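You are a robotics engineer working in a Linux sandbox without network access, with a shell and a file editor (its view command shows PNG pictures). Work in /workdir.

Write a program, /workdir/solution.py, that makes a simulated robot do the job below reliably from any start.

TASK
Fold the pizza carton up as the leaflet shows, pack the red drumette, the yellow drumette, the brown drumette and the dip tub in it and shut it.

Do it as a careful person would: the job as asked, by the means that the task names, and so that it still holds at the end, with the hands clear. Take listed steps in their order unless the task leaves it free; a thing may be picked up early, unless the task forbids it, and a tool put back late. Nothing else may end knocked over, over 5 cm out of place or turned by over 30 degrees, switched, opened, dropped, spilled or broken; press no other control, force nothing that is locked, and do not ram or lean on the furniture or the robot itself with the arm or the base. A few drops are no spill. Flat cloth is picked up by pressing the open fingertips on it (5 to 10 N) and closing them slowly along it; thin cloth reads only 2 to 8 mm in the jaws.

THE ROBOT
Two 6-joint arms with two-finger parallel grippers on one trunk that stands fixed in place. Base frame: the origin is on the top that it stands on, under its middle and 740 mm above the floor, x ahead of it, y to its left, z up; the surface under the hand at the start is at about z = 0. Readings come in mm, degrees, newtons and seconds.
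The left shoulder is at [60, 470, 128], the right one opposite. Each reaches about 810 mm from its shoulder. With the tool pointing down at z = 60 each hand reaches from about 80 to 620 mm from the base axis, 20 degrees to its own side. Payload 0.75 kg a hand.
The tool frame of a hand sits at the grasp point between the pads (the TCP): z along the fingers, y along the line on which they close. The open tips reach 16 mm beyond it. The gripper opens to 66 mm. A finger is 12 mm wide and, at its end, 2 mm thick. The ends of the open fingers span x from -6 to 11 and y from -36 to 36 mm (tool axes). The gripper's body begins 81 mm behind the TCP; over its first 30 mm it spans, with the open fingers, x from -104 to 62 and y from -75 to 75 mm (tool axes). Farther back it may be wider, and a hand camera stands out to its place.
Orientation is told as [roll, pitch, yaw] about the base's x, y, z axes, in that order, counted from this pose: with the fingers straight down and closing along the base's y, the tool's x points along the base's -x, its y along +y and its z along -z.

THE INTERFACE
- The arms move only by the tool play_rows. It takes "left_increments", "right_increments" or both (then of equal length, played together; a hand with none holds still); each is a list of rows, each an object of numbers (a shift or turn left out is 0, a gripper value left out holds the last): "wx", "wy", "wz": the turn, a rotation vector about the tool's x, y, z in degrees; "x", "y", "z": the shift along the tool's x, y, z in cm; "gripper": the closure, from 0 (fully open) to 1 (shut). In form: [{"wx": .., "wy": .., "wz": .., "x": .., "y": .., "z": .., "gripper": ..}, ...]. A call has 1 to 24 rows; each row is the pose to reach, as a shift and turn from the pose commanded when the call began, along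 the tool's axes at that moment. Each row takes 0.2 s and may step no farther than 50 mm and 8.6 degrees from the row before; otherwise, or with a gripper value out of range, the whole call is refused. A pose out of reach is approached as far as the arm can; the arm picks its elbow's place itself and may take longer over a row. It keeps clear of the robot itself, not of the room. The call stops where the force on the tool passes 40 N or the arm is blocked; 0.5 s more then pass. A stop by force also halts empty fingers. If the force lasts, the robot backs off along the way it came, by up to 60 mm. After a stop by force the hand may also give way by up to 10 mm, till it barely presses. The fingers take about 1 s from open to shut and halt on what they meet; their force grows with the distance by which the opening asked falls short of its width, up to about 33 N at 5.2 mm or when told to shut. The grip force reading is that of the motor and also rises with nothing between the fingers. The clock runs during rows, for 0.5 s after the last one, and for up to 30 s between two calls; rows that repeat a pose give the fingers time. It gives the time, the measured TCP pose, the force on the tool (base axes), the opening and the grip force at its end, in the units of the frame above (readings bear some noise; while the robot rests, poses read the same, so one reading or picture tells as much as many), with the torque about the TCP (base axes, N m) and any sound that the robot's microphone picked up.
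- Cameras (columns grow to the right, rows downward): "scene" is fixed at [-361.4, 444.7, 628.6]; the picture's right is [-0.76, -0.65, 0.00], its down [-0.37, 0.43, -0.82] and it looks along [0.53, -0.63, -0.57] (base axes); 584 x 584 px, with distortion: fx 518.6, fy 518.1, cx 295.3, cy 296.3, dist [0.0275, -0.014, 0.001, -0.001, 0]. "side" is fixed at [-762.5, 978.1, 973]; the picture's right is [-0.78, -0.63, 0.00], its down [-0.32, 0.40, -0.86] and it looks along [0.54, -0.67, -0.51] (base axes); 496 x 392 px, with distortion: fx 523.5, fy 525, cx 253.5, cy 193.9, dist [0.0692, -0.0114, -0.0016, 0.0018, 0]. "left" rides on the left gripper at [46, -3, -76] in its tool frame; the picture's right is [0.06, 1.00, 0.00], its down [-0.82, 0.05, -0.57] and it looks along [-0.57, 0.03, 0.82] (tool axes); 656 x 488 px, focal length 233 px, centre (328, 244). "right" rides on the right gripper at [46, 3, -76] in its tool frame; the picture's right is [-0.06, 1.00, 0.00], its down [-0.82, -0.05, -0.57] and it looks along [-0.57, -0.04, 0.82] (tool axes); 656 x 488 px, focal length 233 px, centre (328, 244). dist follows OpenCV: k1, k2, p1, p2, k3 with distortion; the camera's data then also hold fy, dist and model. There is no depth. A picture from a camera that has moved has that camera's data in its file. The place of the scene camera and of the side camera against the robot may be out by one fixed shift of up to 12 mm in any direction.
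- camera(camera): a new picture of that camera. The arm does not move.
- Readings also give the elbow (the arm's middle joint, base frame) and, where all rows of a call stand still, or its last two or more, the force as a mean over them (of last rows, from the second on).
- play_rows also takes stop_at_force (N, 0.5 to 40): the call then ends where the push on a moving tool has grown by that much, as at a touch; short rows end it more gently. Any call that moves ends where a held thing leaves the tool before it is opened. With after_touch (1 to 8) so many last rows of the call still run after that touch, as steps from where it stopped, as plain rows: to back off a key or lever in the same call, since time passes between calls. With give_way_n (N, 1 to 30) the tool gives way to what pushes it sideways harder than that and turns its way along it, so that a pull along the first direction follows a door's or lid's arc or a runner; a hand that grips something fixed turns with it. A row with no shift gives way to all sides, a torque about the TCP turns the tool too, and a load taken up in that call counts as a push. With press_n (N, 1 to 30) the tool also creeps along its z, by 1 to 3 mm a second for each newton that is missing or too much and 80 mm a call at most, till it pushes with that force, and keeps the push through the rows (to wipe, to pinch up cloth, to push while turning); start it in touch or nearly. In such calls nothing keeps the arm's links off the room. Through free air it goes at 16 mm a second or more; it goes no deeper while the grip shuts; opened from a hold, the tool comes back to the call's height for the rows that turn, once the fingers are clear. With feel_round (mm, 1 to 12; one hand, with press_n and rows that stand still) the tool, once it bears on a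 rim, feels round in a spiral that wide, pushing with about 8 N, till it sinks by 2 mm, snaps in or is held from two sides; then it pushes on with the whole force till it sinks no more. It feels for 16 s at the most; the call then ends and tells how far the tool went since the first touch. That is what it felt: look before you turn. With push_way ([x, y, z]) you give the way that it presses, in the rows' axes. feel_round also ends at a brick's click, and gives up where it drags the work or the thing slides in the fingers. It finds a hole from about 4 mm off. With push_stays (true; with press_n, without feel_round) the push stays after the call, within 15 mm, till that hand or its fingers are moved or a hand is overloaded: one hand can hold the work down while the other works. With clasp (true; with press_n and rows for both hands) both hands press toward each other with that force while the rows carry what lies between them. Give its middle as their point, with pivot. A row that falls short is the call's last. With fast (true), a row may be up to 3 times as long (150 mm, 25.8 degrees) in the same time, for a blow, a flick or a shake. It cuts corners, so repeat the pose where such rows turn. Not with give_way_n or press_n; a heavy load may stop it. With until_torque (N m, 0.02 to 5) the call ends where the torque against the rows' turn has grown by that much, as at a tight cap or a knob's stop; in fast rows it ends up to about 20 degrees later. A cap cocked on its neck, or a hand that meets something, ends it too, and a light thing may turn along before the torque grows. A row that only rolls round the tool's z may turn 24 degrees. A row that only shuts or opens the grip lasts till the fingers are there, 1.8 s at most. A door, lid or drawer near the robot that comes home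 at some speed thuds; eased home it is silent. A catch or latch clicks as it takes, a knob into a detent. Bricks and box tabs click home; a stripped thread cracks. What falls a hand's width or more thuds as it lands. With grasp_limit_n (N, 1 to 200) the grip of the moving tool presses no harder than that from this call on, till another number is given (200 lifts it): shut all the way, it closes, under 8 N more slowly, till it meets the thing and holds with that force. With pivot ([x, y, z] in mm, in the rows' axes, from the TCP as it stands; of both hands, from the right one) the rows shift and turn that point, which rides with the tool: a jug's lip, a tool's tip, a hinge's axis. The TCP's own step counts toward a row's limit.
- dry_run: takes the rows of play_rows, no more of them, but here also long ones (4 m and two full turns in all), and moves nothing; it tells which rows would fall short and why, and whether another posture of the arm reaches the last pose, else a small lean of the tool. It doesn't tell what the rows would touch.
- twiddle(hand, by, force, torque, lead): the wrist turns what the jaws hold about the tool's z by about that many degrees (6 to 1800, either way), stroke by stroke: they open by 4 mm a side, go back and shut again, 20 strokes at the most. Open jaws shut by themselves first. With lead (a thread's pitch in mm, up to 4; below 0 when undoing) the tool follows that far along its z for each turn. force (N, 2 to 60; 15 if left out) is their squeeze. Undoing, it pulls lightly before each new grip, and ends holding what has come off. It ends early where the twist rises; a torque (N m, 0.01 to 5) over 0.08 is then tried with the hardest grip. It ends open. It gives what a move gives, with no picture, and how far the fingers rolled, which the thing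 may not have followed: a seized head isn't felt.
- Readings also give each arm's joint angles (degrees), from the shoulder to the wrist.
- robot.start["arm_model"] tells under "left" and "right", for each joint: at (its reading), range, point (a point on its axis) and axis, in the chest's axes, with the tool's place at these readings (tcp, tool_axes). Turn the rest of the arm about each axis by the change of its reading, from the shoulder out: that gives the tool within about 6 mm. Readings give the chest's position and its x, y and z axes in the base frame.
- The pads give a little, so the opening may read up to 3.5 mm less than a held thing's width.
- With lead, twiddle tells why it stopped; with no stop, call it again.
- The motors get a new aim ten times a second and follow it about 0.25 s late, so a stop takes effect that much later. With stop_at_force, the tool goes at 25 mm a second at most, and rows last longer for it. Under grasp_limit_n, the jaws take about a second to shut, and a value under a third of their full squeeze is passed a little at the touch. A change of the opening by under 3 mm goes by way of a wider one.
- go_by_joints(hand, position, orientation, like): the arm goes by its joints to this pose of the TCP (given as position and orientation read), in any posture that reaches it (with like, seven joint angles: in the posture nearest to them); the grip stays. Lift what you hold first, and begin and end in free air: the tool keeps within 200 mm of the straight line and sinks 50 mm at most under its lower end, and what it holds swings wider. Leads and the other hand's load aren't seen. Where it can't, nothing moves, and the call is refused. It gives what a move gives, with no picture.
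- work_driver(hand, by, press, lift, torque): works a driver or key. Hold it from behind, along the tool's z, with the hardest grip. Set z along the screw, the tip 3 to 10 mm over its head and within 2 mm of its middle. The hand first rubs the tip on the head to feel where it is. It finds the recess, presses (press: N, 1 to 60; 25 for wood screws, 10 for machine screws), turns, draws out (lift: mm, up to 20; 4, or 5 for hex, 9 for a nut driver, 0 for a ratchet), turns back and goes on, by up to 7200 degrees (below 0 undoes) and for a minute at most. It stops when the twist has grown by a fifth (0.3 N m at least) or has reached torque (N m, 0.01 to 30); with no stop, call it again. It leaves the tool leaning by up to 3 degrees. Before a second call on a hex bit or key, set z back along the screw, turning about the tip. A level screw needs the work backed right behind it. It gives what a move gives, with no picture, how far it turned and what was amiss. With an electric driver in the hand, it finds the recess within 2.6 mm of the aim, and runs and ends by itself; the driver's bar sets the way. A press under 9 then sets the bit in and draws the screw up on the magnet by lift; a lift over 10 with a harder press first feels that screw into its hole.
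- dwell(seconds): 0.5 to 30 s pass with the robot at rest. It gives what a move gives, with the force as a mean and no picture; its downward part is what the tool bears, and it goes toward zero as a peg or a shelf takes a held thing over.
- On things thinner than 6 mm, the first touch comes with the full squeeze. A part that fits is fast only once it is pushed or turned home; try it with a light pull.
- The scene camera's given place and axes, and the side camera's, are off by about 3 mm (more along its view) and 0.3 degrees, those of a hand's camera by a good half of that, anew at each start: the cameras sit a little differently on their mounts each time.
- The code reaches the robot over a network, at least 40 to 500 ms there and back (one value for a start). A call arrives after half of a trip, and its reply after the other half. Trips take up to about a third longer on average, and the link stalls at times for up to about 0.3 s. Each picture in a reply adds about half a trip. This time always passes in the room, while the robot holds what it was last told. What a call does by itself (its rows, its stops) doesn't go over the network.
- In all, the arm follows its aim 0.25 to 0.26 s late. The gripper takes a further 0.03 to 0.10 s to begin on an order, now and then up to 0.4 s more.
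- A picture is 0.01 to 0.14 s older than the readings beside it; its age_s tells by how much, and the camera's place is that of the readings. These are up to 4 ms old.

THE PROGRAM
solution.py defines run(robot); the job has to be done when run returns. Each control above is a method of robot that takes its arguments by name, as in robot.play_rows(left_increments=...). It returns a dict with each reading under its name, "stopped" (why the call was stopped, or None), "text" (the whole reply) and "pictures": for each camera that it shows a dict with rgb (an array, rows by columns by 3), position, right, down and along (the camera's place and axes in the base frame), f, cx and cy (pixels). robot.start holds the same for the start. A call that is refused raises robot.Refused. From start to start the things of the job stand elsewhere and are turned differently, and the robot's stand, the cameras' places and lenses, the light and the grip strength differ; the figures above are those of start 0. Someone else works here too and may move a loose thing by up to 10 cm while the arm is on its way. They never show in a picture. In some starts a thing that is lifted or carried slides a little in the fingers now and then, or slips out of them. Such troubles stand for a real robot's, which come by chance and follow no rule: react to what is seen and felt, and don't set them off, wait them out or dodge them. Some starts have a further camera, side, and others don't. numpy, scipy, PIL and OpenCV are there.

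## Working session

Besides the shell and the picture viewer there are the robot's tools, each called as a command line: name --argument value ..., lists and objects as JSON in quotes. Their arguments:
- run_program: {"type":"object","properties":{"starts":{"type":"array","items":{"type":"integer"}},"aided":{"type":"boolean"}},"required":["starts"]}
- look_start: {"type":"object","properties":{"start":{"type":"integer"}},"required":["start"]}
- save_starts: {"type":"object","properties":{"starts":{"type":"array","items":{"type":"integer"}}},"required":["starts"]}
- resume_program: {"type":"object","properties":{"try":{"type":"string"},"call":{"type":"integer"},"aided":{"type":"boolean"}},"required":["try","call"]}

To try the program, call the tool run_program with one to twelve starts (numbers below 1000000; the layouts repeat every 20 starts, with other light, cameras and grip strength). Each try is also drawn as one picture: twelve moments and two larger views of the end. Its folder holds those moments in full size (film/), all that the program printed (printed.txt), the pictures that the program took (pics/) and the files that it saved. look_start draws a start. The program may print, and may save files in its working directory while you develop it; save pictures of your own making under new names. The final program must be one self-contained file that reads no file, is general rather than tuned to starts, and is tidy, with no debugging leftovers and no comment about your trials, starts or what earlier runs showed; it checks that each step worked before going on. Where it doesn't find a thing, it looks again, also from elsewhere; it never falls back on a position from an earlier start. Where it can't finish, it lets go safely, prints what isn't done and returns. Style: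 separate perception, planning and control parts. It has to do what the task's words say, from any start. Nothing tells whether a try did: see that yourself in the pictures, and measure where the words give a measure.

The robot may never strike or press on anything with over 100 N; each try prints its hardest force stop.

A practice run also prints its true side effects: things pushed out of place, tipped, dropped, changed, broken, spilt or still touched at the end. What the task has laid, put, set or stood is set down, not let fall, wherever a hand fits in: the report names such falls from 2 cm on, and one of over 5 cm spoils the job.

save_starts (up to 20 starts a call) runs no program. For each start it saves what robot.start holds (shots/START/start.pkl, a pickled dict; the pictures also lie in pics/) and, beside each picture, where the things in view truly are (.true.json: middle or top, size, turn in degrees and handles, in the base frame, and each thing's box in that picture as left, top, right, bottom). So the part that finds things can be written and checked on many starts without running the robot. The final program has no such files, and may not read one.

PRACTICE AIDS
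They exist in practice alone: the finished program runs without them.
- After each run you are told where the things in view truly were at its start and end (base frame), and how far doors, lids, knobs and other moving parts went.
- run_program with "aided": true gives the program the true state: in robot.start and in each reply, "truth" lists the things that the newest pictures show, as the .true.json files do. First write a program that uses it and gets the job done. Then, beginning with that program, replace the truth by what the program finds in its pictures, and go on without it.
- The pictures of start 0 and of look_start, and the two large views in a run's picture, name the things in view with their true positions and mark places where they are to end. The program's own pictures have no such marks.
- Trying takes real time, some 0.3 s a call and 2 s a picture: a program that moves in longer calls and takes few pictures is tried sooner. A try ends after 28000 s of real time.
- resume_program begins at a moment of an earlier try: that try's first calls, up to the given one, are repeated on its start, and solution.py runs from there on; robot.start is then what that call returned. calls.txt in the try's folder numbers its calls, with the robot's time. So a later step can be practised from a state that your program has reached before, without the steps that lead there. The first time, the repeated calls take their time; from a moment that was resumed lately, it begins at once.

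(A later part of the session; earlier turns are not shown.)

```bash
cd /workdir && cat p/n_skills.py
```

```text
# ======================================================================================
# Control: getting about, and moving the carton
# ======================================================================================

PARKING = {"left": pose((210, 330, 270), pointing(-40)), "right": pose((230, -620, 330), pointing(-40))}


class Worker:
    """The two arms and the eyes in their room."""

    def __init__(self, arms, eyes, planner):
        self.arms, self.eyes, self.planner, self.room, self.estimate = arms, eyes, planner, planner.room, arms.estimate
        self.parked = dict.fromkeys(HANDS, False)

    @property
    def angles(self):
        return self.estimate.angles()

    def move(self, hand, steps, **options):
        self.arms.move({hand: steps}, **options)

    def placed(self, steps):
        """Steps in the carton's frame, as steps in the room."""
        return [step._replace(pose=self.estimate.carton @ step.pose) for step in steps]

    def card(self):
        return apply(self.estimate.carton, carton_points(self.angles))

    def reach(self, hand, tool, opening=None, carrying=False):
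        """Takes a hand through free air to a pose."""
        other, card = OTHER[hand], self.card()
        middles, radii = arm_balls(other, self.arms.goal(other), self.arms.arm[other].q)
        balls = np.vstack([middles, card]), np.r_[radii + 10, np.full(len(card), 4.0)]
        goal = self.estimate.joints(hand, tool)
        if joint_margin(goal) < 1:
            raise Trouble(f"the {hand} hand can't reach")
        route = self.room.route(hand, self.arms.arm[hand].q, goal, balls)
        self.parked[hand] = False
        self.arms.follow(hand, route, opening, carrying)

    def park(self, hand):
        if not self.parked[hand]:
            self.reach(hand, PARKING[hand])
            self.parked[hand] = True

    def go_to_see(self, hand, points, yaws=range(-90, 91, 30)):
        """Brings a hand's camera to where it sees these points. Tells if there is such a place."""
        tool = viewpoint(self.room, hand, self.estimate.mount[hand], points, self.card(), yaws)
        if tool is not None:
            self.park(OTHER[hand])
            self.reach(hand, tool, FULL_OPENING)
        return tool is not None

    def within_reach(self, hand, tool):
        """The pose, drawn towards the shoulder as far as the arm needs it."""
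        home = SHOULDER[hand] - apply(tool, -HAND_LENGTH * Z)
        poses = (shifted(tool, back * home / norm(home)) for back in (0, 6, 12, 24, 48, -12, -24))
        return next((tool for tool in poses if joint_margin(self.estimate.joints(hand, tool)) > 2), self.arms.goal(hand))

    def rise(self, hand, height=70.0):
        self.move(hand, [Step(push=0), Step(self.within_reach(hand, shifted(self.arms.goal(hand), height * Z)))])

    def free_hands(self):
        for hand in HANDS:
            if apply(self.arms.goal(hand), FINGERTIP)[2] < 70:
                wider = min(FULL_OPENING, max(self.arms.reading(hand, "opening") + 12, 26))
                back = self.within_reach(hand, self.arms.goal(hand) @ pose(-25 * Z))
                self.move(hand, [Step(opening=wider, push=0), Step(), Step(back, speed=8)])
                self.rise(hand, 55)

    def rest_on(self, hand, down, force, spread=12, level=CARD):
        """Puts the fingertips down and presses."""
        self.arms.arm[hand].bearing = 0
        self.arms.land(hand, [Step(shifted(down, 40 * Z), spread), Step(shifted(down, 9 * Z)), Step(down, speed=3)], level)
        self.move(hand, [Step(down, push=0.6 * force)])
        self.arms.bear(hand, force)

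    def approach(self, option, opening):
        """Goes to an option's first pose and has a close look. Tells the option's poses as they are then."""
        self.reach(option.hand, option.tools(self.estimate.carton)[0], opening)
        self.eyes.check(option.hand)
        return option.tools(self.estimate.carton)

    def take_hold(self, hold):
        """Grips a standing wall."""
        above, down, *_ = self.approach(hold, 34)
        self.move(hold.hand, [Step(above), Step(down, speed=12), Step(opening=0), Step()], grasp_limit_n=200)

    def let_go(self, hand):
        back = self.within_reach(hand, self.arms.goal(hand) @ pose(-52 * Z))
        self.move(hand, [Step(opening=26, push=0), Step(back, speed=15)])

    def slide(self, places, hold):
        """Moves the carton over the table, through these places."""
        hand = hold.hand
        self.park(OTHER[hand])
        if hold.how == "rest":
            self.rest_on(hand, self.approach(hold, 12)[1], 12)
        else:
            self.take_hold(hold)
        amiss = self.estimate.place - places[0]
        amiss[2] = wrap(amiss[2])
        places = places + amiss * Z * (hold.how == "rest")
        amiss[2] *= hold.how != "rest"
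        tools = hold.tools(flat_pose(places + np.linspace(amiss, 0, len(places))))[1:, 1]
        self.move(hand, [Step(tool, speed=14, spin=4) for tool in tools] + [Step()])
        if hold.how == "rest":
            self.rise(hand)
        else:
            self.let_go(hand)
        self.eyes.expect(places[-1], 6, 5 if hold.how == "rest" else 3)
        self.eyes.check(hand)

    def prepare(self, need_at, outlook):
        """Brings the carton to where a step can be done, and tells how."""
        for moves in range(10):
            ahead = outlook if moves < 5 else outlook // HOPELESS * HOPELESS
            plan = self.planner.plan(need_at(self.angles), self.estimate.place, self.angles, ahead)
            if plan is None:
                raise Trouble("there is no room for it")
            if len(plan.way) == 1:
                self.park(OTHER[plan.option.hand] if plan.helper is None else plan.option.hand)
                return plan
            self.slide(*self.planner.leg(plan.way, carton_points(self.angles), holds(self.angles)))
        raise Trouble("the carton doesn't come to where it is needed")


# ======================================================================================
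# Control: folding
# ======================================================================================


class Folder(Worker):
    """Folds the carton's panels."""

    creased = frozenset()  # a panel that was felt to bend; the cameras can hardly tell a slight bend from none

    def _meet_flat_edge(self, hand, pinch, width, opening):
        """Sets one fingertip on the card and the other against its edge, just off the table."""
        arms, arm, roll = self.arms, self.arms.arm[hand], -2.9

        def outer_height():
            return apply(arms.tool(hand), FINGERTIP - pinch.flip * arms.reading(hand, "opening") / 2 * Y)[2]

        arm.bearing = -pinch.flip
        arms.land(hand, [Step(pinch.outer(-5, arm.opening, width + 8, 12)), Step(pinch.outer(-5, opening, width + 8, 7), opening),
                         Step(pinch.outer(-5, opening, width + 8), speed=3)], 0.0)
        self.move(hand, [Step(pinch.outer(-5, opening, width - 5), push=6, speed=3)])
        table, arm.bearing = outer_height(), pinch.flip
        for _ in range(4):
            self.move(hand, [Step(pinch.inner(roll, opening, width - opening - 5), push=max(arm.push, 18), spin=1), Step()])
            arms.bear(hand, 26)
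            hover = outer_height() - table
            if 0.12 < hover < 0.7:
                break
            roll += 0.7 if hover <= 0.12 else -np.degrees((hover - 0.35) / opening)
        return roll, width - opening - 5

    def _meet_raised_edge(self, hand, pinch, width, angle, force):
        """Sets one fingertip into the crease, with the panel's edge next to the other finger."""
        arm, roll, x = self.arms.arm[hand], -1.5, -4.0
        opening = min(arm.opening - 3.5, width * (cos(angle) - 0.13 * sin(angle)) - x + 5)
        arm.bearing = pinch.flip
        self.arms.land(hand, [Step(pinch.inner(roll, arm.opening, x - 2, 14)), Step(pinch.inner(roll, opening, x, 9), opening),
                              Step(pinch.inner(roll, opening, x), speed=3)], CARD)
        self.move(hand, [Step(pinch.inner(roll, opening, x), push=0.55 * force)])
        self.arms.bear(hand, force)
        return roll, x

    def _roll_up(self, hand, pinch, roll, x, top, force):
        """Squeezes the panel's edge and rolls about the inner fingertip, then lets the panel go. Tells for what share
        of the roll the edge stayed on the finger."""
        arms = self.arms
        self.move(hand, [Step(pinch.inner(roll, arms.arm[hand].opening - 3, x), 0), Step()], grasp_limit_n=13)
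        opening, rolls = arms.reading(hand, "opening"), np.linspace(roll, top, int(np.ceil(top / 12)) + 1)[1:]
        share = 0.0
        for roll in rolls if opening > 12 else []:
            x -= 8 / len(rolls)
            self.move(hand, [Step(pinch.inner(roll, opening, x), push=arms.push_for(hand, force), spin=4)])
            before, opening = opening, arms.reading(hand, "opening")
            if opening < before - 10:
                break
            share = roll / top
        self.move(hand, [Step(push=0.4 * arms.arm[hand].push), Step(pinch.inner(roll, opening + 4, x, 6), opening + 4, 0),
                         Step(pinch.inner(roll, 66, x, 14), 66, speed=6),
                         Step(pinch.inner(0, 66, x + 10, 75))])
        return share

    def _fold_over(self, hand, pinch, x, top):
        """Shuts the fingers on a panel that stands half up and folds it over, so that it springs back less."""
        start = self.arms.arm[hand].opening
        shut = [Step(pinch.inner(-3, opening, x * opening / start, CARD + max(0, 18 - opening) * 0.8), opening - 3,
                     self.arms.arm[hand].push * (opening > 16)) for opening in np.linspace(start, 4, int(start / 5))[1:]]
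        self.move(hand, shut + [Step(opening=0), Step()], grasp_limit_n=200)
        arc = [Step(astride(pinch.frame, pinch.flip, angle, 14)) for angle in np.linspace(90, top, 10)]
        self.move(hand, arc + [Step()])
        self.move(hand, arc[::-1] + [Step(opening=26), Step(astride(pinch.frame, pinch.flip, 88, 85))])

    def _press_over(self, hand, pinch):
        """One fingertip pins the lid; the other lays a standing wing flat and lets it come back."""
        def step(x, z, pin=(-40, CARD), **how):
            outer, inner = np.array([x, 0, z]), np.array([pin[0], 0, pin[1]])
            return Step(pinch.frame @ between_tips(outer, inner, -pinch.flip, -Z), min(66, norm(outer - inner)), **how)

        self.arms.arm[hand].bearing = pinch.flip
        ready = step(26, 7, speed=3)
        self.arms.land(hand, [ready._replace(pose=shifted(ready.pose, 9 * Z), speed=20), ready], CARD)
        self.arms.bear(hand, 22)
        for tip in ((20, 20), (8, 27), (-5, 29), (-15, 26), (-22, 20), (-26, 13)):
            self.move(hand, [step(*tip, push=self.arms.push_for(hand, 26), spin=4)], grasp_limit_n=200)
        self.move(hand, [step(-26, 9, (-46, 5)), step(-25, 6, (-52, 7)), Step(), Step()])
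        self.move(hand, [step(-26, 13, (-52, 12), push=0), step(-14, 30, (-52, 25)), step(8, 38, (-52, 35)), step(8, 90, (-52, 90))])

    def raise_panel(self, name, plan):
        """One stroke that leaves a panel higher than it was: the first ones lift its edge, the last folds it over."""
        hand, (flip, along), width = plan.option.hand, plan.option.how, PANEL_WIDTH[name]
        self.approach(plan.option, 66 if self.angles[name] > 60 else min(66, width + 18))
        pinch = Pinch(self.estimate.carton @ crease_frame(name, self.angles, along), flip)
        angle, share = max(self.angles[name], 9.0 * (name in self.creased)), 1.0
        if angle > 60:
            self._press_over(hand, pinch)
            folded, drift = 165, 2
        elif angle < 4:
            share = self._roll_up(hand, pinch, *self._meet_flat_edge(hand, pinch, width, width + 6), 23, 26)
            folded, drift = 29 * share, 20 * share
        elif angle < 32 or name == "flap":
            force = 24 if angle < 15 else 18
            share = self._roll_up(hand, pinch, *self._meet_raised_edge(hand, pinch, width, angle, force), 45, force)
            folded, drift = max((angle + 51) * share, (angle / 0.62 + 12) * (share > 0 or angle > 15)), 12 * share
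        else:
            self._fold_over(hand, pinch, self._meet_raised_edge(hand, pinch, width, angle, 14)[1], 143)
            folded, drift = 135, 3
        self.creased = {name} if share > 0.9 else set()
        self.eyes.expect(self.estimate.place - drift * pinch.frame[:3, 0], 8, 2, {name: springs_back_to(folded)})
        self.eyes.check(hand)

    def _hold(self, hold, upright=False):
        """Grips a wall and holds it down. Tells what angle the wall will go back to."""
        self.take_hold(hold)
        rest = self.angles[hold.how]
        self.move(hold.hand, [Step(hold.tools(self.estimate.carton)[-1], push=7, speed=5, spin=3)])
        self.eyes.expect(self.estimate.place, 2, 1, {hold.how: 88 if upright else min(rest + 8, 90)} if rest < 84 else {})
        return {hold.how: rest} if rest < 84 else {}

    def fold_ear(self, name, plan):
        """One hand holds the carton while the other sweeps the ear round, well past square."""
        hand = plan.option.hand
        let_go = self._hold(plan.helper)
        self.approach(plan.option, 0)
        tools = leaning_home(hand, ear_arc(name, self.angles), *plan.option.how).tools(self.estimate.carton)
        self.move(hand, [Step(tool, speed=14) for tool in tools])
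        self.let_go(OTHER[hand])
        self.eyes.expect(self.estimate.place, 3, 2, {name: 88 if "back" in name else 72, **let_go})
        self.eyes.check(hand)

    def lift_front(self, _, plan):
        """One hand holds the carton and tips it for a moment, so that the other gets a finger under the front."""
        hand, holder = plan.option.hand, plan.helper.hand
        let_go = self._hold(plan.helper, upright=True)
        self.approach(plan.option, 60)
        above, ready, under, *arc = self.estimate.carton @ front_lift(*plan.option.how)
        held = self.arms.goal(holder)
        self.arms.move({hand: [Step(above), Step(ready, speed=10)], holder: [Step(shifted(held, 28 * Z), push=0, speed=8)]})
        self.move(hand, [Step(under, speed=7), Step()])
        self.move(holder, [Step(shifted(held, 14 * Z), speed=8), Step(opening=10), Step(held, speed=8), Step(opening=0), Step(push=12)])
        self.move(hand, [Step(tool, speed=10) for tool in arc])
        self.rise(hand, 50)
        self.let_go(holder)
        self.eyes.expect(self.estimate.place, 6, 3, {"front wall": 46, "wall top": 30, **let_go})
        self.eyes.check(hand)

    def roll_front(self, _, plan):
        """One hand holds a side upright; the other rolls the inner wall over the ears and squeezes it home."""
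        hand, how = plan.option.hand, plan.option.how
        self._hold(plan.helper, upright=True)
        self.approach(plan.option, 63)
        steps = self.placed(front_roll(self.angles, *how))
        self.arms.arm[hand].bearing = how[0]
        self.move(hand, steps[:7] + [Step()])
        self.move(hand, [step._replace(push=6) for step in steps[7:13]])
        self.move(hand, [step._replace(push=6, speed=4) for step in steps[13:]])
        self.move(hand, [Step(self.estimate.carton @ front_grip(*how, 8), 8, 0, speed=3), Step(opening=0), Step(), Step()],
                  grasp_limit_n=200)
        self.let_go(hand)
        self.let_go(OTHER[hand])
        self.eyes.expect(self.estimate.place, 4, 2, {**dict.fromkeys(LOCKED, 90), "wall top": 80, "inner wall": 99})
        self.eyes.check(hand)

    def press_front(self, _, plan):
        """Presses on the wall top till the tabs click home."""
        hand = plan.option.hand
        above, down = self.approach(plan.option, 0)
        self.arms.arm[hand].bearing = 0
        self.move(hand, [Step(above), Step(shifted(down, 7 * Z)), Step(down, push=8, speed=3), Step()])
        self.arms.bear(hand, 29)
        self.rise(hand, 45)
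        self.eyes.expect(self.estimate.place, 2, 1)
        self.eyes.check(hand)

    def raise_back(self, _, plan):
        """One hand pins the bottom while the other swings the back wall up, and the lid a little farther."""
        hand = plan.option.hand
        self.rest_on(OTHER[hand], self.approach(plan.helper, 12)[1], 11)
        self.approach(plan.option, 56)
        self.move(hand, [Step(tool, speed=16) for tool in self.estimate.carton @ back_lift(self.angles, *plan.option.how)])
        self.rise(hand, 50)
        self.let_go(OTHER[hand])
        self.eyes.expect(self.estimate.place, 6, 3, {"back wall": 30})
        self.eyes.check(hand)


# ======================================================================================
# Control: carrying things, and shutting the lid
# ======================================================================================


class Packer(Folder):
    """Moves the loose things and shuts the carton."""

    held = None  # (name, hand, the tool's pose where it was picked up)

    def pick(self, name, hand, spun, grip):
        """Comes down in stages and looks again at each, as the thing may be moved meanwhile."""
        def tool(height=0.0):
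            return shifted(self.eyes.things[name] @ pose(rot=turn(Z, spun)) @ grip, height * Z)

        def is_steady():
            before = tool()
            self.eyes.spot(hand, name)
            if self.room.ease(hand, np.array([[tool(CARRY_HEIGHT), tool()]]), (name, "dish"))[0] < 0.1:
                raise Trouble(f"the {name} needs another grip")
            return norm((tool() - before)[:3, 3]) < 14 and norm(rotvec(before[:3, :3].T @ tool()[:3, :3])) < 20

        for _ in range(3):
            self.reach(hand, tool(CARRY_HEIGHT), 66 if name == TUB else 54)
            if is_steady():
                self.move(hand, [Step(tool(38), speed=12), Step()])
                if is_steady():
                    break
                self.rise(hand, 35)
        else:
            raise Trouble(f"the {name} doesn't stay put")
        self.move(hand, [Step(tool(30), speed=9), Step(tool(), speed=9)], stop_at_force=20)
        self.move(hand, [Step(opening=0), Step(), Step()], grasp_limit_n=24)
        if self.arms.reading(hand, "opening") < 20:
            raise Trouble(f"the {name} isn't in the fingers")
        self.held = name, hand, tool()
        self.room.set(name)
        self.move(hand, [Step(tool(CARRY_HEIGHT), speed=14)], carrying=True)

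    def put(self, name, hand, tool):
        wider = min(FULL_OPENING, self.arms.reading(hand, "opening") + 8)
        self.move(hand, [Step(shifted(tool, CARRY_HEIGHT * Z), speed=12), Step(shifted(tool, 10 * Z), speed=12),
                         Step(shifted(tool, -Z), speed=4), Step()], carrying=True)
        self.eyes.things[name], self.held = tool @ inv(self.held[2]) @ self.eyes.things[name], None
        self.move(hand, [Step(opening=wider), Step(), Step(shifted(tool, CARRY_HEIGHT * Z), speed=12)])
        self.eyes.spot(hand, name)

    def put_back(self):
        """What a hand still holds goes back to where it came from."""
        if self.held and self.arms.reading(self.held[1], "opening") > 20:
            name, hand, tool = self.held
            self.reach(hand, shifted(tool, CARRY_HEIGHT * Z), carrying=True)
            self.put(name, hand, tool)
        self.held = None

    def pack(self, name, plan):
        hand = plan.option.hand
        self.pick(name, hand, *plan.option.how)
        self.reach(hand, plan.option.tools(self.estimate.carton)[0], carrying=True)
        self.eyes.check(hand)
        self.put(name, hand, plan.option.tools(self.estimate.carton)[1])

    def put_tub_aside(self, swept):
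        found = tub_move(self.room, self.eyes.things[TUB], self.card(), swept)
        if found:
            (hand, spun, grip), tool = found
            self.park(OTHER[hand])
            self.pick(TUB, hand, spun, grip)
            self.reach(hand, shifted(tool, CARRY_HEIGHT * Z), carrying=True)
            self.put(TUB, hand, tool)

    def drag_dish(self, goal):
        """Slides the dish to a point, with the fingertips on its floor."""
        def dish():
            return self.eyes.things["dish"]

        _, hand, tips = dish_drags(self.room, dish(), (goal - dish()[:3, 3])[None])[0]
        if hand is None:
            raise Trouble("no hand can move the dish")
        self.park(OTHER[hand])
        self.reach(hand, shifted(dish() @ tips, 75 * Z), 40)
        self.eyes.spot(hand, "dish")
        self.rest_on(hand, dish() @ tips, 12, 40, DISH_FLOOR)
        self.move(hand, [Step(shifted(dish() @ tips, goal - dish()[:3, 3]), speed=12), Step()])
        self.rise(hand)
        self.eyes.things["dish"] = pose(goal, dish()[:3, :3])
        self.eyes.spot(hand, "dish", *DRUMETTES)

    def shut(self, _, plan):
        """The rear hand swings the lid over and backs the carton while the front hand tucks the flap in."""
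        rear, front = plan.option.hand, plan.helper.hand
        swing, back = lid_swing(self.angles, *plan.option.how)
        rest, take, tuck, press = flap_tuck(self.angles, *plan.helper.how)
        self.approach(plan.helper, 3)
        self.arms.arm[front].bearing = -plan.helper.how[1]
        self.arms.land(front, self.placed(rest), 51.0)
        self.arms.bear(front, 16)
        self.reach(rear, self.placed(swing)[0].pose, 0)
        self.move(rear, self.placed(swing)[1:])
        self.move(front, [Step(push=0)] + self.placed(take)[:3])
        self.eyes.expect(self.estimate.place, 3, 1, {"back wall": 88, "lid": 60})
        self.eyes.check(front)
        self.move(front, self.placed(take)[3:])
        self.move(rear, self.placed(back))
        self.move(front, self.placed(tuck))
        self.move(front, self.placed(press) + [Step(push=6), Step()])
        self.rise(front)
        self.move(rear, self.placed(back)[-2:-4:-1])
        self.eyes.expect(self.estimate.place, 4, 2, {"back wall": 88, "lid": 90, "flap": 88})
        self.eyes.check(front)
```

```bash
cd /workdir && cat p/l_eyes.py p/o_job.py p/dev.py
```

```text
# ======================================================================================
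# Perception: keeping track of everything
# ======================================================================================

FAIR_MATCH, POOR_MATCH = 1.0, 0.6  # mean evidence of the carton's lines


class Eyes:
    """Takes the pictures, and keeps the estimate, the things' poses and the room up to date."""

    def __init__(self, robot, estimate, room):
        self.robot, self.estimate, self.room = robot, estimate, room
        self.rng = np.random.default_rng(0)
        self.views = [View(name, picture, estimate) for name, picture in robot.start["pictures"].items()]
        self.things, self.packed = {}, set()
        self.before, self.handled = estimate.x.copy(), False  # the state at the last look; was the carton touched since?
        self.unsure = set()  # panels that were moved and haven't been seen well since

    def look(self, *cameras):
        self.views = [View(name, self.robot.camera(camera=name)["pictures"][name], self.estimate) for name in cameras]
        return self.views

    def _note(self, name, found):
        self.things[name] = found
        x, y, _ = apply(inv(self.estimate.carton), found[:3, 3])
        self.packed.discard(name)
        if abs(x) < 70 and abs(y) < 62 and self.estimate.angles()["front wall"] > 80:
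            self.packed.add(name)
        elif name in SOLIDS:
            self.room.set(name, SOLIDS[name](found))

    def find(self, name, views):
        """Tells if a thing is found in these pictures."""
        if name == "leaflet":
            found, share, area = fit_thing(views, name, leaflet_places())
            found = found if share > 0.7 and area > 300 else None
        else:
            near = [name, *DRUMETTES] if name == "dish" else [name]
            found = sight_thing(views, name, [self.things[other][:3, 3] for other in near if other in self.things])
        if found is not None:
            self._note(name, found)
        return found is not None

    def spot(self, hand, name, *others):
        """Has a close look at a thing, and at others that may be near it."""
        views = self.look(hand)
        for other in others:
            self.find(other, views)
        if not self.find(name, views):
            raise Trouble(f"the {name} isn't where it was")

    def find_blank(self, views):
        """Tells if the flat blank is found in these pictures."""
        estimate, fits = self.estimate, []
        for view in views:
            for place in blank_places(view, 8 if view.name == "scene" else 3):
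                x, cov = estimate.x.copy(), estimate.cov.copy()
                x[estimate.PLACE] = place
                cov[estimate.PLACE, estimate.PLACE] += np.diag([18, 18, 3]) ** 2
                fits.append(align([view], x, cov, self.rng) + (view,))
        x, cov, _, view = max(fits, key=lambda fit: fit[2])
        found = match_quality([view], x) > 0.8
        if found:
            estimate.x, estimate.cov, self.before = x, cov, x.copy()
        return found

    def expect(self, place, mm, degrees, angles=None):
        """Takes in what a move should have done to the carton, and how far that may be out."""
        estimate = self.estimate
        self.handled = True
        estimate.x[estimate.PLACE] += np.r_[place[:2] - estimate.place[:2], wrap(place[2] - estimate.place[2])]
        estimate.doubt(estimate.PLACE, [mm, mm, degrees])
        for panel, angle in (angles or {}).items():
            estimate.reset(panel, angle, 8)
            self.unsure.add(panel)

    def _allow_for_creep(self, hands):
        """The arms' errors change with their posture, and folded card creeps, unless the front locks it."""
        estimate, angles = self.estimate, self.estimate.angles(self.before)
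        creep = 2.5 if self.handled else 1.0
        estimate.doubt(estimate.PLACE, [1.5, 1.5, 0.5])
        estimate.doubt(estimate.ANGLES, [0.3 if angle < 4 else 1.0 if panel in FRONT[1:] else creep for panel, angle in angles.items()])
        for panel in LOCKED if angles["wall top"] + angles["inner wall"] > 165 else ():
            estimate.reset(panel, 90, 1.5)
            self.unsure.discard(panel)
        for first in (12 * HANDS.index(hand) for hand in hands):
            estimate.doubt(slice(first, first + 12), [0.06] * 6 + [0] * 3 + [0.2] * 3)

    def _fit(self, views):
        return fit_carton(views, self.estimate, self.unsure, self.before, self.rng)

    def _seek(self, views):
        """Looks for the carton between where it was and where it should be, and all around."""
        estimate = self.estimate
        expected = estimate.x.copy(), estimate.cov.copy()
        guesses = list(np.linspace(self.before, estimate.x, 5))
        for shift in itertools.product((-100, -50, 0, 50, 100), (-100, -50, 0, 50, 100), (-20, 0, 20)):
            guesses.append(estimate.x.copy())
            guesses[-1][estimate.PLACE] += shift
        estimate.doubt(estimate.PLACE, [22, 22, 8])
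        fits = [align(views, guess, estimate.cov, self.rng, reaches=(30,)) for guess in guesses]
        estimate.x[estimate.PLACE] = max(fits, key=lambda fit: fit[2])[0][estimate.PLACE]
        fit = self._fit(views)
        estimate.x, estimate.cov = expected
        return fit

    def check(self, *hands):
        """Has a look at the carton with these hands' cameras, and from afar if it was handled or seems to have moved."""
        estimate = self.estimate
        views = self.look(*hands, "scene") if self.handled or not hands else self.look(*hands)
        self._allow_for_creep(hands)
        best = self._fit(views)
        if best[0] < FAIR_MATCH and views[-1].name != "scene":
            self.views = views = views + self.look("scene")
            best = self._fit(views)
        if best[0] < FAIR_MATCH:
            best = max(best, self._seek(views), key=lambda fit: fit[0])
        if best[0] < POOR_MATCH:
            raise Trouble("the carton isn't seen")
        _, estimate.x, estimate.cov = best
        self.before, self.handled = estimate.x.copy(), False
        self.unsure = {panel for panel in self.unsure if estimate.spread(panel) > 4}


# ======================================================================================
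# The job
# ======================================================================================

LOOKOUTS = [np.array([x, y, 0.0]) for y in (0, -220, 220, -440, 440) for x in (150, 380)]


class Job(Packer):
    """Takes the stages in turn, each till it is seen to be done."""

    def __init__(self, arms, eyes, room):
        super().__init__(arms, eyes, Planner(room, leaflet_stages(self.ways_to_pick)))
        self.done, self.dish_home = [], None

    def ways_to_pick(self, name):
        thing = self.eyes.things[name]
        return picks(self.room, name, thing, self.card()) or picks(self.room, name, thing)

    def search(self, what, is_found, near=()):
        """Looks with the hands, first near these points and then all over the table."""
        for spot in [*near, *LOOKOUTS]:
            for hand in sorted(HANDS, key=lambda hand: norm(SHOULDER[hand] - spot)):
                if self.go_to_see(hand, spot + _disc(70, 0)) and is_found(hand):
                    return
        raise Trouble(f"the {what} is nowhere to be seen")

    def locate(self, name, views):
        """Finds a thing in these pictures, or else in new ones from elsewhere."""
        if not self.eyes.find(name, views):
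            near = [self.eyes.things[other][:3, 3] for other in (name, "dish") if other in self.eyes.things]
            self.search(name, lambda hand: self.eyes.find(name, self.eyes.look(hand, "scene")), near)

    def survey(self):
        """Finds everything, and learns the arms' errors from looks at the blank with the wrists turned."""
        eyes, things = self.eyes, ("leaflet", TUB, *DRUMETTES, "dish")
        views = eyes.views
        for name in things:
            eyes.find(name, views)
        if not eyes.find_blank([view for view in views if view.name != "side"]):
            self.search("carton", lambda hand: eyes.find_blank(eyes.look(hand, "scene")))
        views = [view for view in views if view.name in HANDS]
        for hand in reversed(HANDS):
            for yaw in (0, -70, 70):
                if self.go_to_see(hand, self.card(), (yaw - 25, yaw, yaw + 25)) and self.sees_carton(hand):
                    views += eyes.views
            self.park(hand)
        views += eyes.look("scene")
        for name in things:
            self.locate(name, views)

    def sees_carton(self, *hands):
        try:
            self.eyes.check(*hands)
            return True
        except Trouble:
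            return False

    def seen_angle(self, panel):
        """A panel's angle; if the last look left it in doubt, after a look from a better place."""
        for hand in sorted(HANDS, key=lambda hand: norm(SHOULDER[hand][:2] - self.estimate.place[:2])):
            points = apply(self.estimate.carton @ panel_frames(self.angles)[panel], np.pad(PANELS[panel]["outline"], ((0, 0), (0, 1))))
            if panel in self.eyes.unsure and self.go_to_see(hand, points):
                self.sees_carton(hand)
        return self.angles[panel]

    def method(self, name):
        """(skill, test of its success, most tries) for a stage."""
        def reaches(angle):
            return lambda: self.seen_angle(name) > angle

        if name in BERTHS:
            return self.pack, lambda: name in self.eyes.packed, 7
        if name.endswith("ear"):
            return self.fold_ear, reaches(82 if "back" in name else 58), 4
        return {"side": (self.raise_panel, reaches(57), 12), "wing": (self.raise_panel, reaches(86), 14),
                "flap": (self.raise_panel, reaches(37), 10), "front wall": (self.lift_front, reaches(25), 4),
                "inner wall": (self.roll_front, reaches(75), 4), "tabs": (self.press_front, lambda: self.arms.clicks > 1, 3),
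                "back wall": (self.raise_back, reaches(15), 4), "lid": (self.shut, reaches(83), 4),
                }[name if "wall" in name else name.split()[-1]]

    def recover(self, touched):
        """Frees the hands and has a fresh look at the carton and at the panels and things that were handled."""
        self.put_back()
        self.free_hands()
        self.eyes.expect(self.estimate.place, 12, 5, {panel: angle for panel, angle in self.angles.items() if panel in touched})
        if not self.sees_carton(*(hand for hand in HANDS if not self.parked[hand])):
            self.search("carton", self.sees_carton, [self.estimate.carton[:3, 3]])
        for name in self.eyes.things.keys() & touched:
            self.locate(name, self.eyes.views)

    def attempt(self, what, action, touched):
        """Tells if an action ran its course; recovers if it didn't."""
        for tries, step in enumerate([action] + [lambda: self.recover(touched)] * 3):
            try:
                step()
                return tries == 0
            except Trouble as trouble:
                print(f"{what}: {trouble}")
        raise Trouble(f"{what}: no way to go on")

    def persist(self, what, action, is_done, tries, touched):
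        """Repeats an action till it is seen to have worked."""
        for _ in range(tries):
            if is_done():
                return
            self.attempt(what, action, touched)
        if not is_done():
            raise Trouble(f"{what}: no success in {tries} tries")

    def dish_way(self):
        """The dish's poses from where it is to its own place."""
        dish = self.eyes.things["dish"]
        return [] if self.dish_home is None else pose(np.linspace(dish[:3, 3], self.dish_home, 8), dish[:3, :3])

    def keep_tub_clear(self):
        def swept(stages):
            return np.vstack([self.planner.swept(self.done, self.estimate.place, stages),
                              *(apply(dish, dish_points())[:, :2] for dish in self.dish_way())])

        self.eyes.find(TUB, self.eyes.views)
        for _ in range(6):
            if norm(swept(2) - self.eyes.things[TUB][:2, 3], axis=1).min() > 48:
                return
            if self.attempt("putting the tub aside", lambda: self.put_tub_aside(swept(99)), {TUB}):
                return

    def move_dish(self, goal):
        self.persist("moving the dish", lambda: self.drag_dish(goal), lambda: norm(self.eyes.things["dish"][:3, 3] - goal) < 20, 4,
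                     {"dish", *DRUMETTES})

    def make_room(self):
        """Where the dish leaves too little room for the folding, it is slid aside for that time."""
        place, dish = self.estimate.place, self.eyes.things["dish"]
        if self.planner.cost([], place) > 650:
            roomier = Planner(self.room, self.planner.groups, without_dish=True)
            if roomier.cost([], place) < self.planner.cost([], place) - 250:
                self.planner = roomier
                self.keep_tub_clear()
                shift = dish_shift(self.room, dish, self.card(), roomier.swept([], place))
                if shift is not None:
                    self.dish_home = dish[:3, 3].copy()
                    self.move_dish(self.dish_home + shift)
                self.planner = Planner(self.room, self.planner.groups)

    def return_dish(self):
        """Takes the carton off the dish's way home, to where the rest can be done, and slides the dish back."""
        points, way = carton_points(self.angles), self.dish_way()
        self.room.set("dish", *map(dish_solid, way))
        in_the_way = self.room.lattice_gaps(LATTICE, points, tuple(set(self.room.things) - {"dish"})) < 25
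        self.room.set("dish", dish_solid(way[-1]))
        self.planner.forget()
        outlook = self.planner.outlook(self.done) + 5 * HOPELESS * in_the_way
        self.room.set("dish", dish_solid(way[0]))
        self.prepare(lambda angles: Need(points, holds(angles)), outlook)
        self.move_dish(self.dish_home)
        self.dish_home = None

    def work(self):
        while self.planner.pending(self.done):
            if self.angles["back wall"] < 15:
                self.keep_tub_clear()
            elif self.dish_home is not None:
                self.persist("returning the dish", self.return_dish, lambda: self.dish_home is None, 2, {"dish"})
            stage, _ = self.planner.next_stage(self.done, self.estimate.place)
            skill, is_done, tries = self.method(stage.name)
            outlook = self.planner.outlook([*self.done, stage])
            self.persist(stage.name, lambda: skill(stage.name, self.prepare(stage.need, outlook)), is_done, tries,
                         {stage.name, *stage.leaves})
            self.done.append(stage)

    def withdraw(self):
        """Sets down what is held and takes both hands away."""
        for step in (self.put_back, self.free_hands, *(functools.partial(self.park, hand) for hand in HANDS)):
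            try:
                step()
            except Trouble as trouble:
                print(f"withdrawing: {trouble}")

    def undone(self):
        return [stage.name for group in self.planner.groups for stage in group if stage not in self.done]


def run(robot):
    estimate, room = Estimate(robot.start), Room()
    job = Job(Arms(robot, estimate), Eyes(robot, estimate, room), room)
    try:
        job.survey()
        job.make_room()
        job.work()
    except Trouble as trouble:
        print(f"Giving up. {trouble}")
    job.withdraw()
    print(f"Not done: {', '.join(job.undone())}." if job.undone() else "The carton is folded, packed and shut.")

# ---------------------------------------------------------------- dev
import pickle,base64,traceback,time
LOG=open('log.txt','w')
def log(*a): _print(*a,file=LOG,flush=True,end='; ')
_print=print
def print(*a,**k): log('PRINT',str(a[0]).replace('the force on the tool passed its limit at','force').split('(the readings')[0][:90])
def f1(v): return '['+' '.join(f'{x:.1f}' for x in v)+']'
def f0(v): return '['+' '.join(f'{x:.0f}'.replace('-0','0') if abs(x)<.5 else f'{x:.0f}' for x in v)+']'
SHORT={'left side':'LS','right side':'RS','left front ear':'LFE','right front ear':'RFE','left back ear':'LBE','right back ear':'RBE','front wall':'FW','wall top':'WT','inner wall':'IW','back wall':'BW','lid':'LID','flap':'FL','left wing':'LW','right wing':'RW'}
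TRUE={k:'pizza carton '+{'flap':'lid flap','left wing':'left lid wing','right wing':'right lid wing'}.get(k,k) for k in SHORT}
def short(n): return SHORT.get(n,n[:3])
class Spy:
    """robot wrapper that keeps the newest truth and counts calls"""
    def __init__(s,robot,n=0):
        s.r=robot; s.start=robot.start; s.Refused=robot.Refused; s.th={}; s.n=n; s.now={}; s.keep(robot.start)
    def keep(s,r):
        t={t['name']:t for t in r.get('truth') or []}; s.now.update(t); s.th.update(t); return r
    def __getattr__(s,k):
        def call(**a):
            if k!='camera': s.now={}
            r=getattr(s.r,k)(**a); s.n+=1
            extra={k:str(v)[:70] for k,v in r.items() if k not in('text','truth','pictures','time_s','stopped') and not k.startswith(('left_','right_','chest','left joints','right joints','stops so','stopped in')) and v}
            if extra: log('!',s.n,*extra.values())
            return s.keep(r)
        return call
    def angles(s): return {k:s.th[v]['now'] for k,v in TRUE.items() if v in s.th}
    def place(s):
        t=s.th.get('pizza carton'); return np.array([*t['centre'][:2],t['yaw']],float) if t else None
    def tr(s):
        t=s.now.get('pizza carton'); o=''
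        if t: o+=f"C{f0(t['centre'])} y{t['yaw']%360:.0f} "+(f"t{t['tilt']} " if t['tilt'] else '')
        return o+' '.join(f"{SHORT[k]}{s.now[v]['now']:.0f}" for k,v in TRUE.items() if v in s.now and abs(s.now[v]['now'])>1.5)
class DevEyes(Eyes):
    said=None
    def record(s,what,pre):
        r=s.robot; pics={v.name:{**v.picture,'rgb':cv2.imencode('.png',v.picture['rgb'])[1].tobytes()} for v in s.views}; a=s.job.arms
        pickle.dump(dict(n=r.n,what=what,pics=pics,pre=pre,x=s.estimate.x.copy(),mount=s.estimate.mount,place=r.place(),angles=r.angles(),live=list(r.now),seen=dict(s.things),
            things={n:t for n,t in r.th.items() if 'carton' not in n},q={h:a.joints(h) for h in HANDS}),open(f'rec_{r.n:04d}.pkl','wb'))
    def check(s,*hands):
        e=s.estimate; r=s.robot; pre=(e.x.copy(),e.cov.copy(),s.before,set(s.unsure),s.handled); t0=time.process_time()
        try: super().check(*hands)
        finally: s.record('check',pre)
        A=e.angles(); T={k:v for k,v in r.angles().items() if TRUE[k] in r.now}; o=[]; s.said=s.said or dict.fromkeys(A,0)
        for k,a in A.items():
            bad=k in T and abs(T[k]-a)>6 and not(k in FRONT[1:] and a>60)
            if abs(a-s.said[k])>7 or bad: o.append(f'{SHORT[k]}{a:.0f}'+(f'({T[k]:.0f})' if bad else '')+'?'*(k in s.unsure)); s.said[k]=a
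        if 'pizza carton' in r.now:
            d=e.place-r.place(); d[2]=wrap(d[2])
            if norm(d[:2])>9 or abs(d[2])>2.5: o.append('err'+f0(d))
        d=e.place-pre[0][e.PLACE]
        if norm(d[:2])>22 or abs(d[2])>7: o.append('surprise'+f0(d))
        q=match_quality(s.views,e.x)
        if q<1.0: o.append(f'q{q:.1f}')
        if time.process_time()-t0>25: o.append(f'{time.process_time()-t0:.0f}s')
        if o: log(r.n,*o)
        s.job.dump()
    def spot(s,hand,name,*others):
        try: super().spot(hand,name,*others)
        finally: s.record(name,None)
        log(s.robot.n,s.tell(name))
    def tell(s,name):
        t=s.robot.th.get('oblong dish' if name=='dish' else name); p=place_of(s.things[name])
        if not t: return name[:3]+'@'+f0(p)
        d=p-[*t['centre'][:2],t['yaw']]; d[2]=0 if name==TUB else wrap(2*d[2])/2 if name=='dish' else wrap(d[2])
        return name[:3]+(f0(d) if norm(d)>5 else '')+(f" tilt{t['tilt']}" if t['tilt'] and t['tilt']>8 else '')
class DevJob(Job):
    def dump(s):
        a=s.arms; reply={k:v for k,v in a.reply.items() if k not in('pictures','truth','text')}; e=s.eyes
        st=(a.robot.n,s.estimate.__dict__,{h:x.__dict__ for h,x in a.arm.items()},reply,a.robot.th,[x.name for x in s.done],s.dish_home,s.parked,a.clicks,e.things,e.packed,e.unsure,s.held)
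        open(f'state_{a.robot.n}.txt','w').write(base64.b64encode(pickle.dumps(st)).decode())
    def state(s,h):
        Ci=inv(s.estimate.carton); T=s.arms.tool(h); G=s.arms.goal(h); rd=lambda k:s.arms.reading(h,k)
        return f"{h[0].upper()}{f0(apply(Ci@T,FINGERTIP))} e{f0(Ci[:3,:3]@(T[:3,3]-G[:3,3]))} F{f0(Ci[:3,:3]@rd('wrist_force'))} o{rd('opening')} g{rd('gripper_force'):.0f}"
def make_job(robot,state):
    spy=Spy(robot); room=Room()
    if state is None: est=Estimate(robot.start); arms=Arms(spy,est); eyes=DevEyes(spy,est,room); w=DevJob(arms,eyes,room)
    else:
        est=Estimate.__new__(Estimate); arms=Arms.__new__(Arms); arms.robot=spy; arms.estimate=est; arms.arm={}
        spy.n,est.__dict__,arm,arms.reply,th,names,home,parked,arms.clicks,things,packed,unsure,held=pickle.loads(base64.b64decode(state)); spy.th={**th,**spy.th}
        for h in HANDS: arms.arm[h]=Arm.__new__(Arm); arms.arm[h].__dict__=arm[h]
        eyes=DevEyes(spy,est,room); w=DevJob(arms,eyes,room); eyes.things,eyes.packed,eyes.unsure,w.held,w.dish_home,w.parked=things,packed,unsure,held,home,parked
        for n in SOLIDS:
            if n not in packed and not(held and held[0]==n): room.set(n,SOLIDS[n](things[n]))
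        st={x.name:x for g in w.planner.groups for x in g}; w.done=[st[n] for n in names]
    eyes.job=w; plan0=Planner.plan; said=[None]
    def plan(*a):
        p=plan0(*a)
        t='none' if p is None else f">{f0(p.way[-1])}" if len(p.way)>1 else f"{p.option.hand[0]}{str(p.option.how if not isinstance(p.option.how,tuple) else [x for x in p.option.how if np.isscalar(x)]).replace(' ','')}{short(p.helper.how) if p.helper and isinstance(p.helper.how,str) else ''}"
        if t!=said[0]: log(t+(f' {p.ease:.2f}' if p and p.ease<.7 else ''))
        said[0]=t; return p
    Planner.plan=plan
    return w
def trace_all(w,test=lambda paths:True,only=None):
    mv=w.arms.move
    def move(paths,*a,**k):
        try: return mv(paths,*a,**k)
        finally:
            if test(paths):
                t=w.arms.robot.tr()
                if only: t=' '.join(x for x in t.replace(' -','_-').split() if x.startswith(only))
                log(w.arms.robot.n,' '.join(w.state(h)+f' p{w.arms.arm[h].push:.0f}' for h in paths),'|',t)
    w.arms.move=move
def fine(w,keep,n=2,least=3,cam='scene'):
    mv=w.move
    def move(h,steps,**k):
        if len(steps)<least: return mv(h,steps,**k)
        for i in range(0,len(steps),n):
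            mv(h,steps[i:i+n],**k)
            if cam: w.arms.robot.camera(camera=cam)
            log(w.arms.robot.n,w.state(h),'|',*[x for x in w.arms.robot.tr().replace(' -','_-').split() if x.startswith(keep)])
    w.move=move
def guarded(w,body):
    t0=time.time()
    try: body()
    except Trouble as t: log('END',t)
    except Exception: log(traceback.format_exc()[-900:])
    log('done',[short(x.name) for x in w.done][-1:],w.arms.robot.n,f'{time.time()-t0:.0f}s cpu {time.process_time():.0f}')
```

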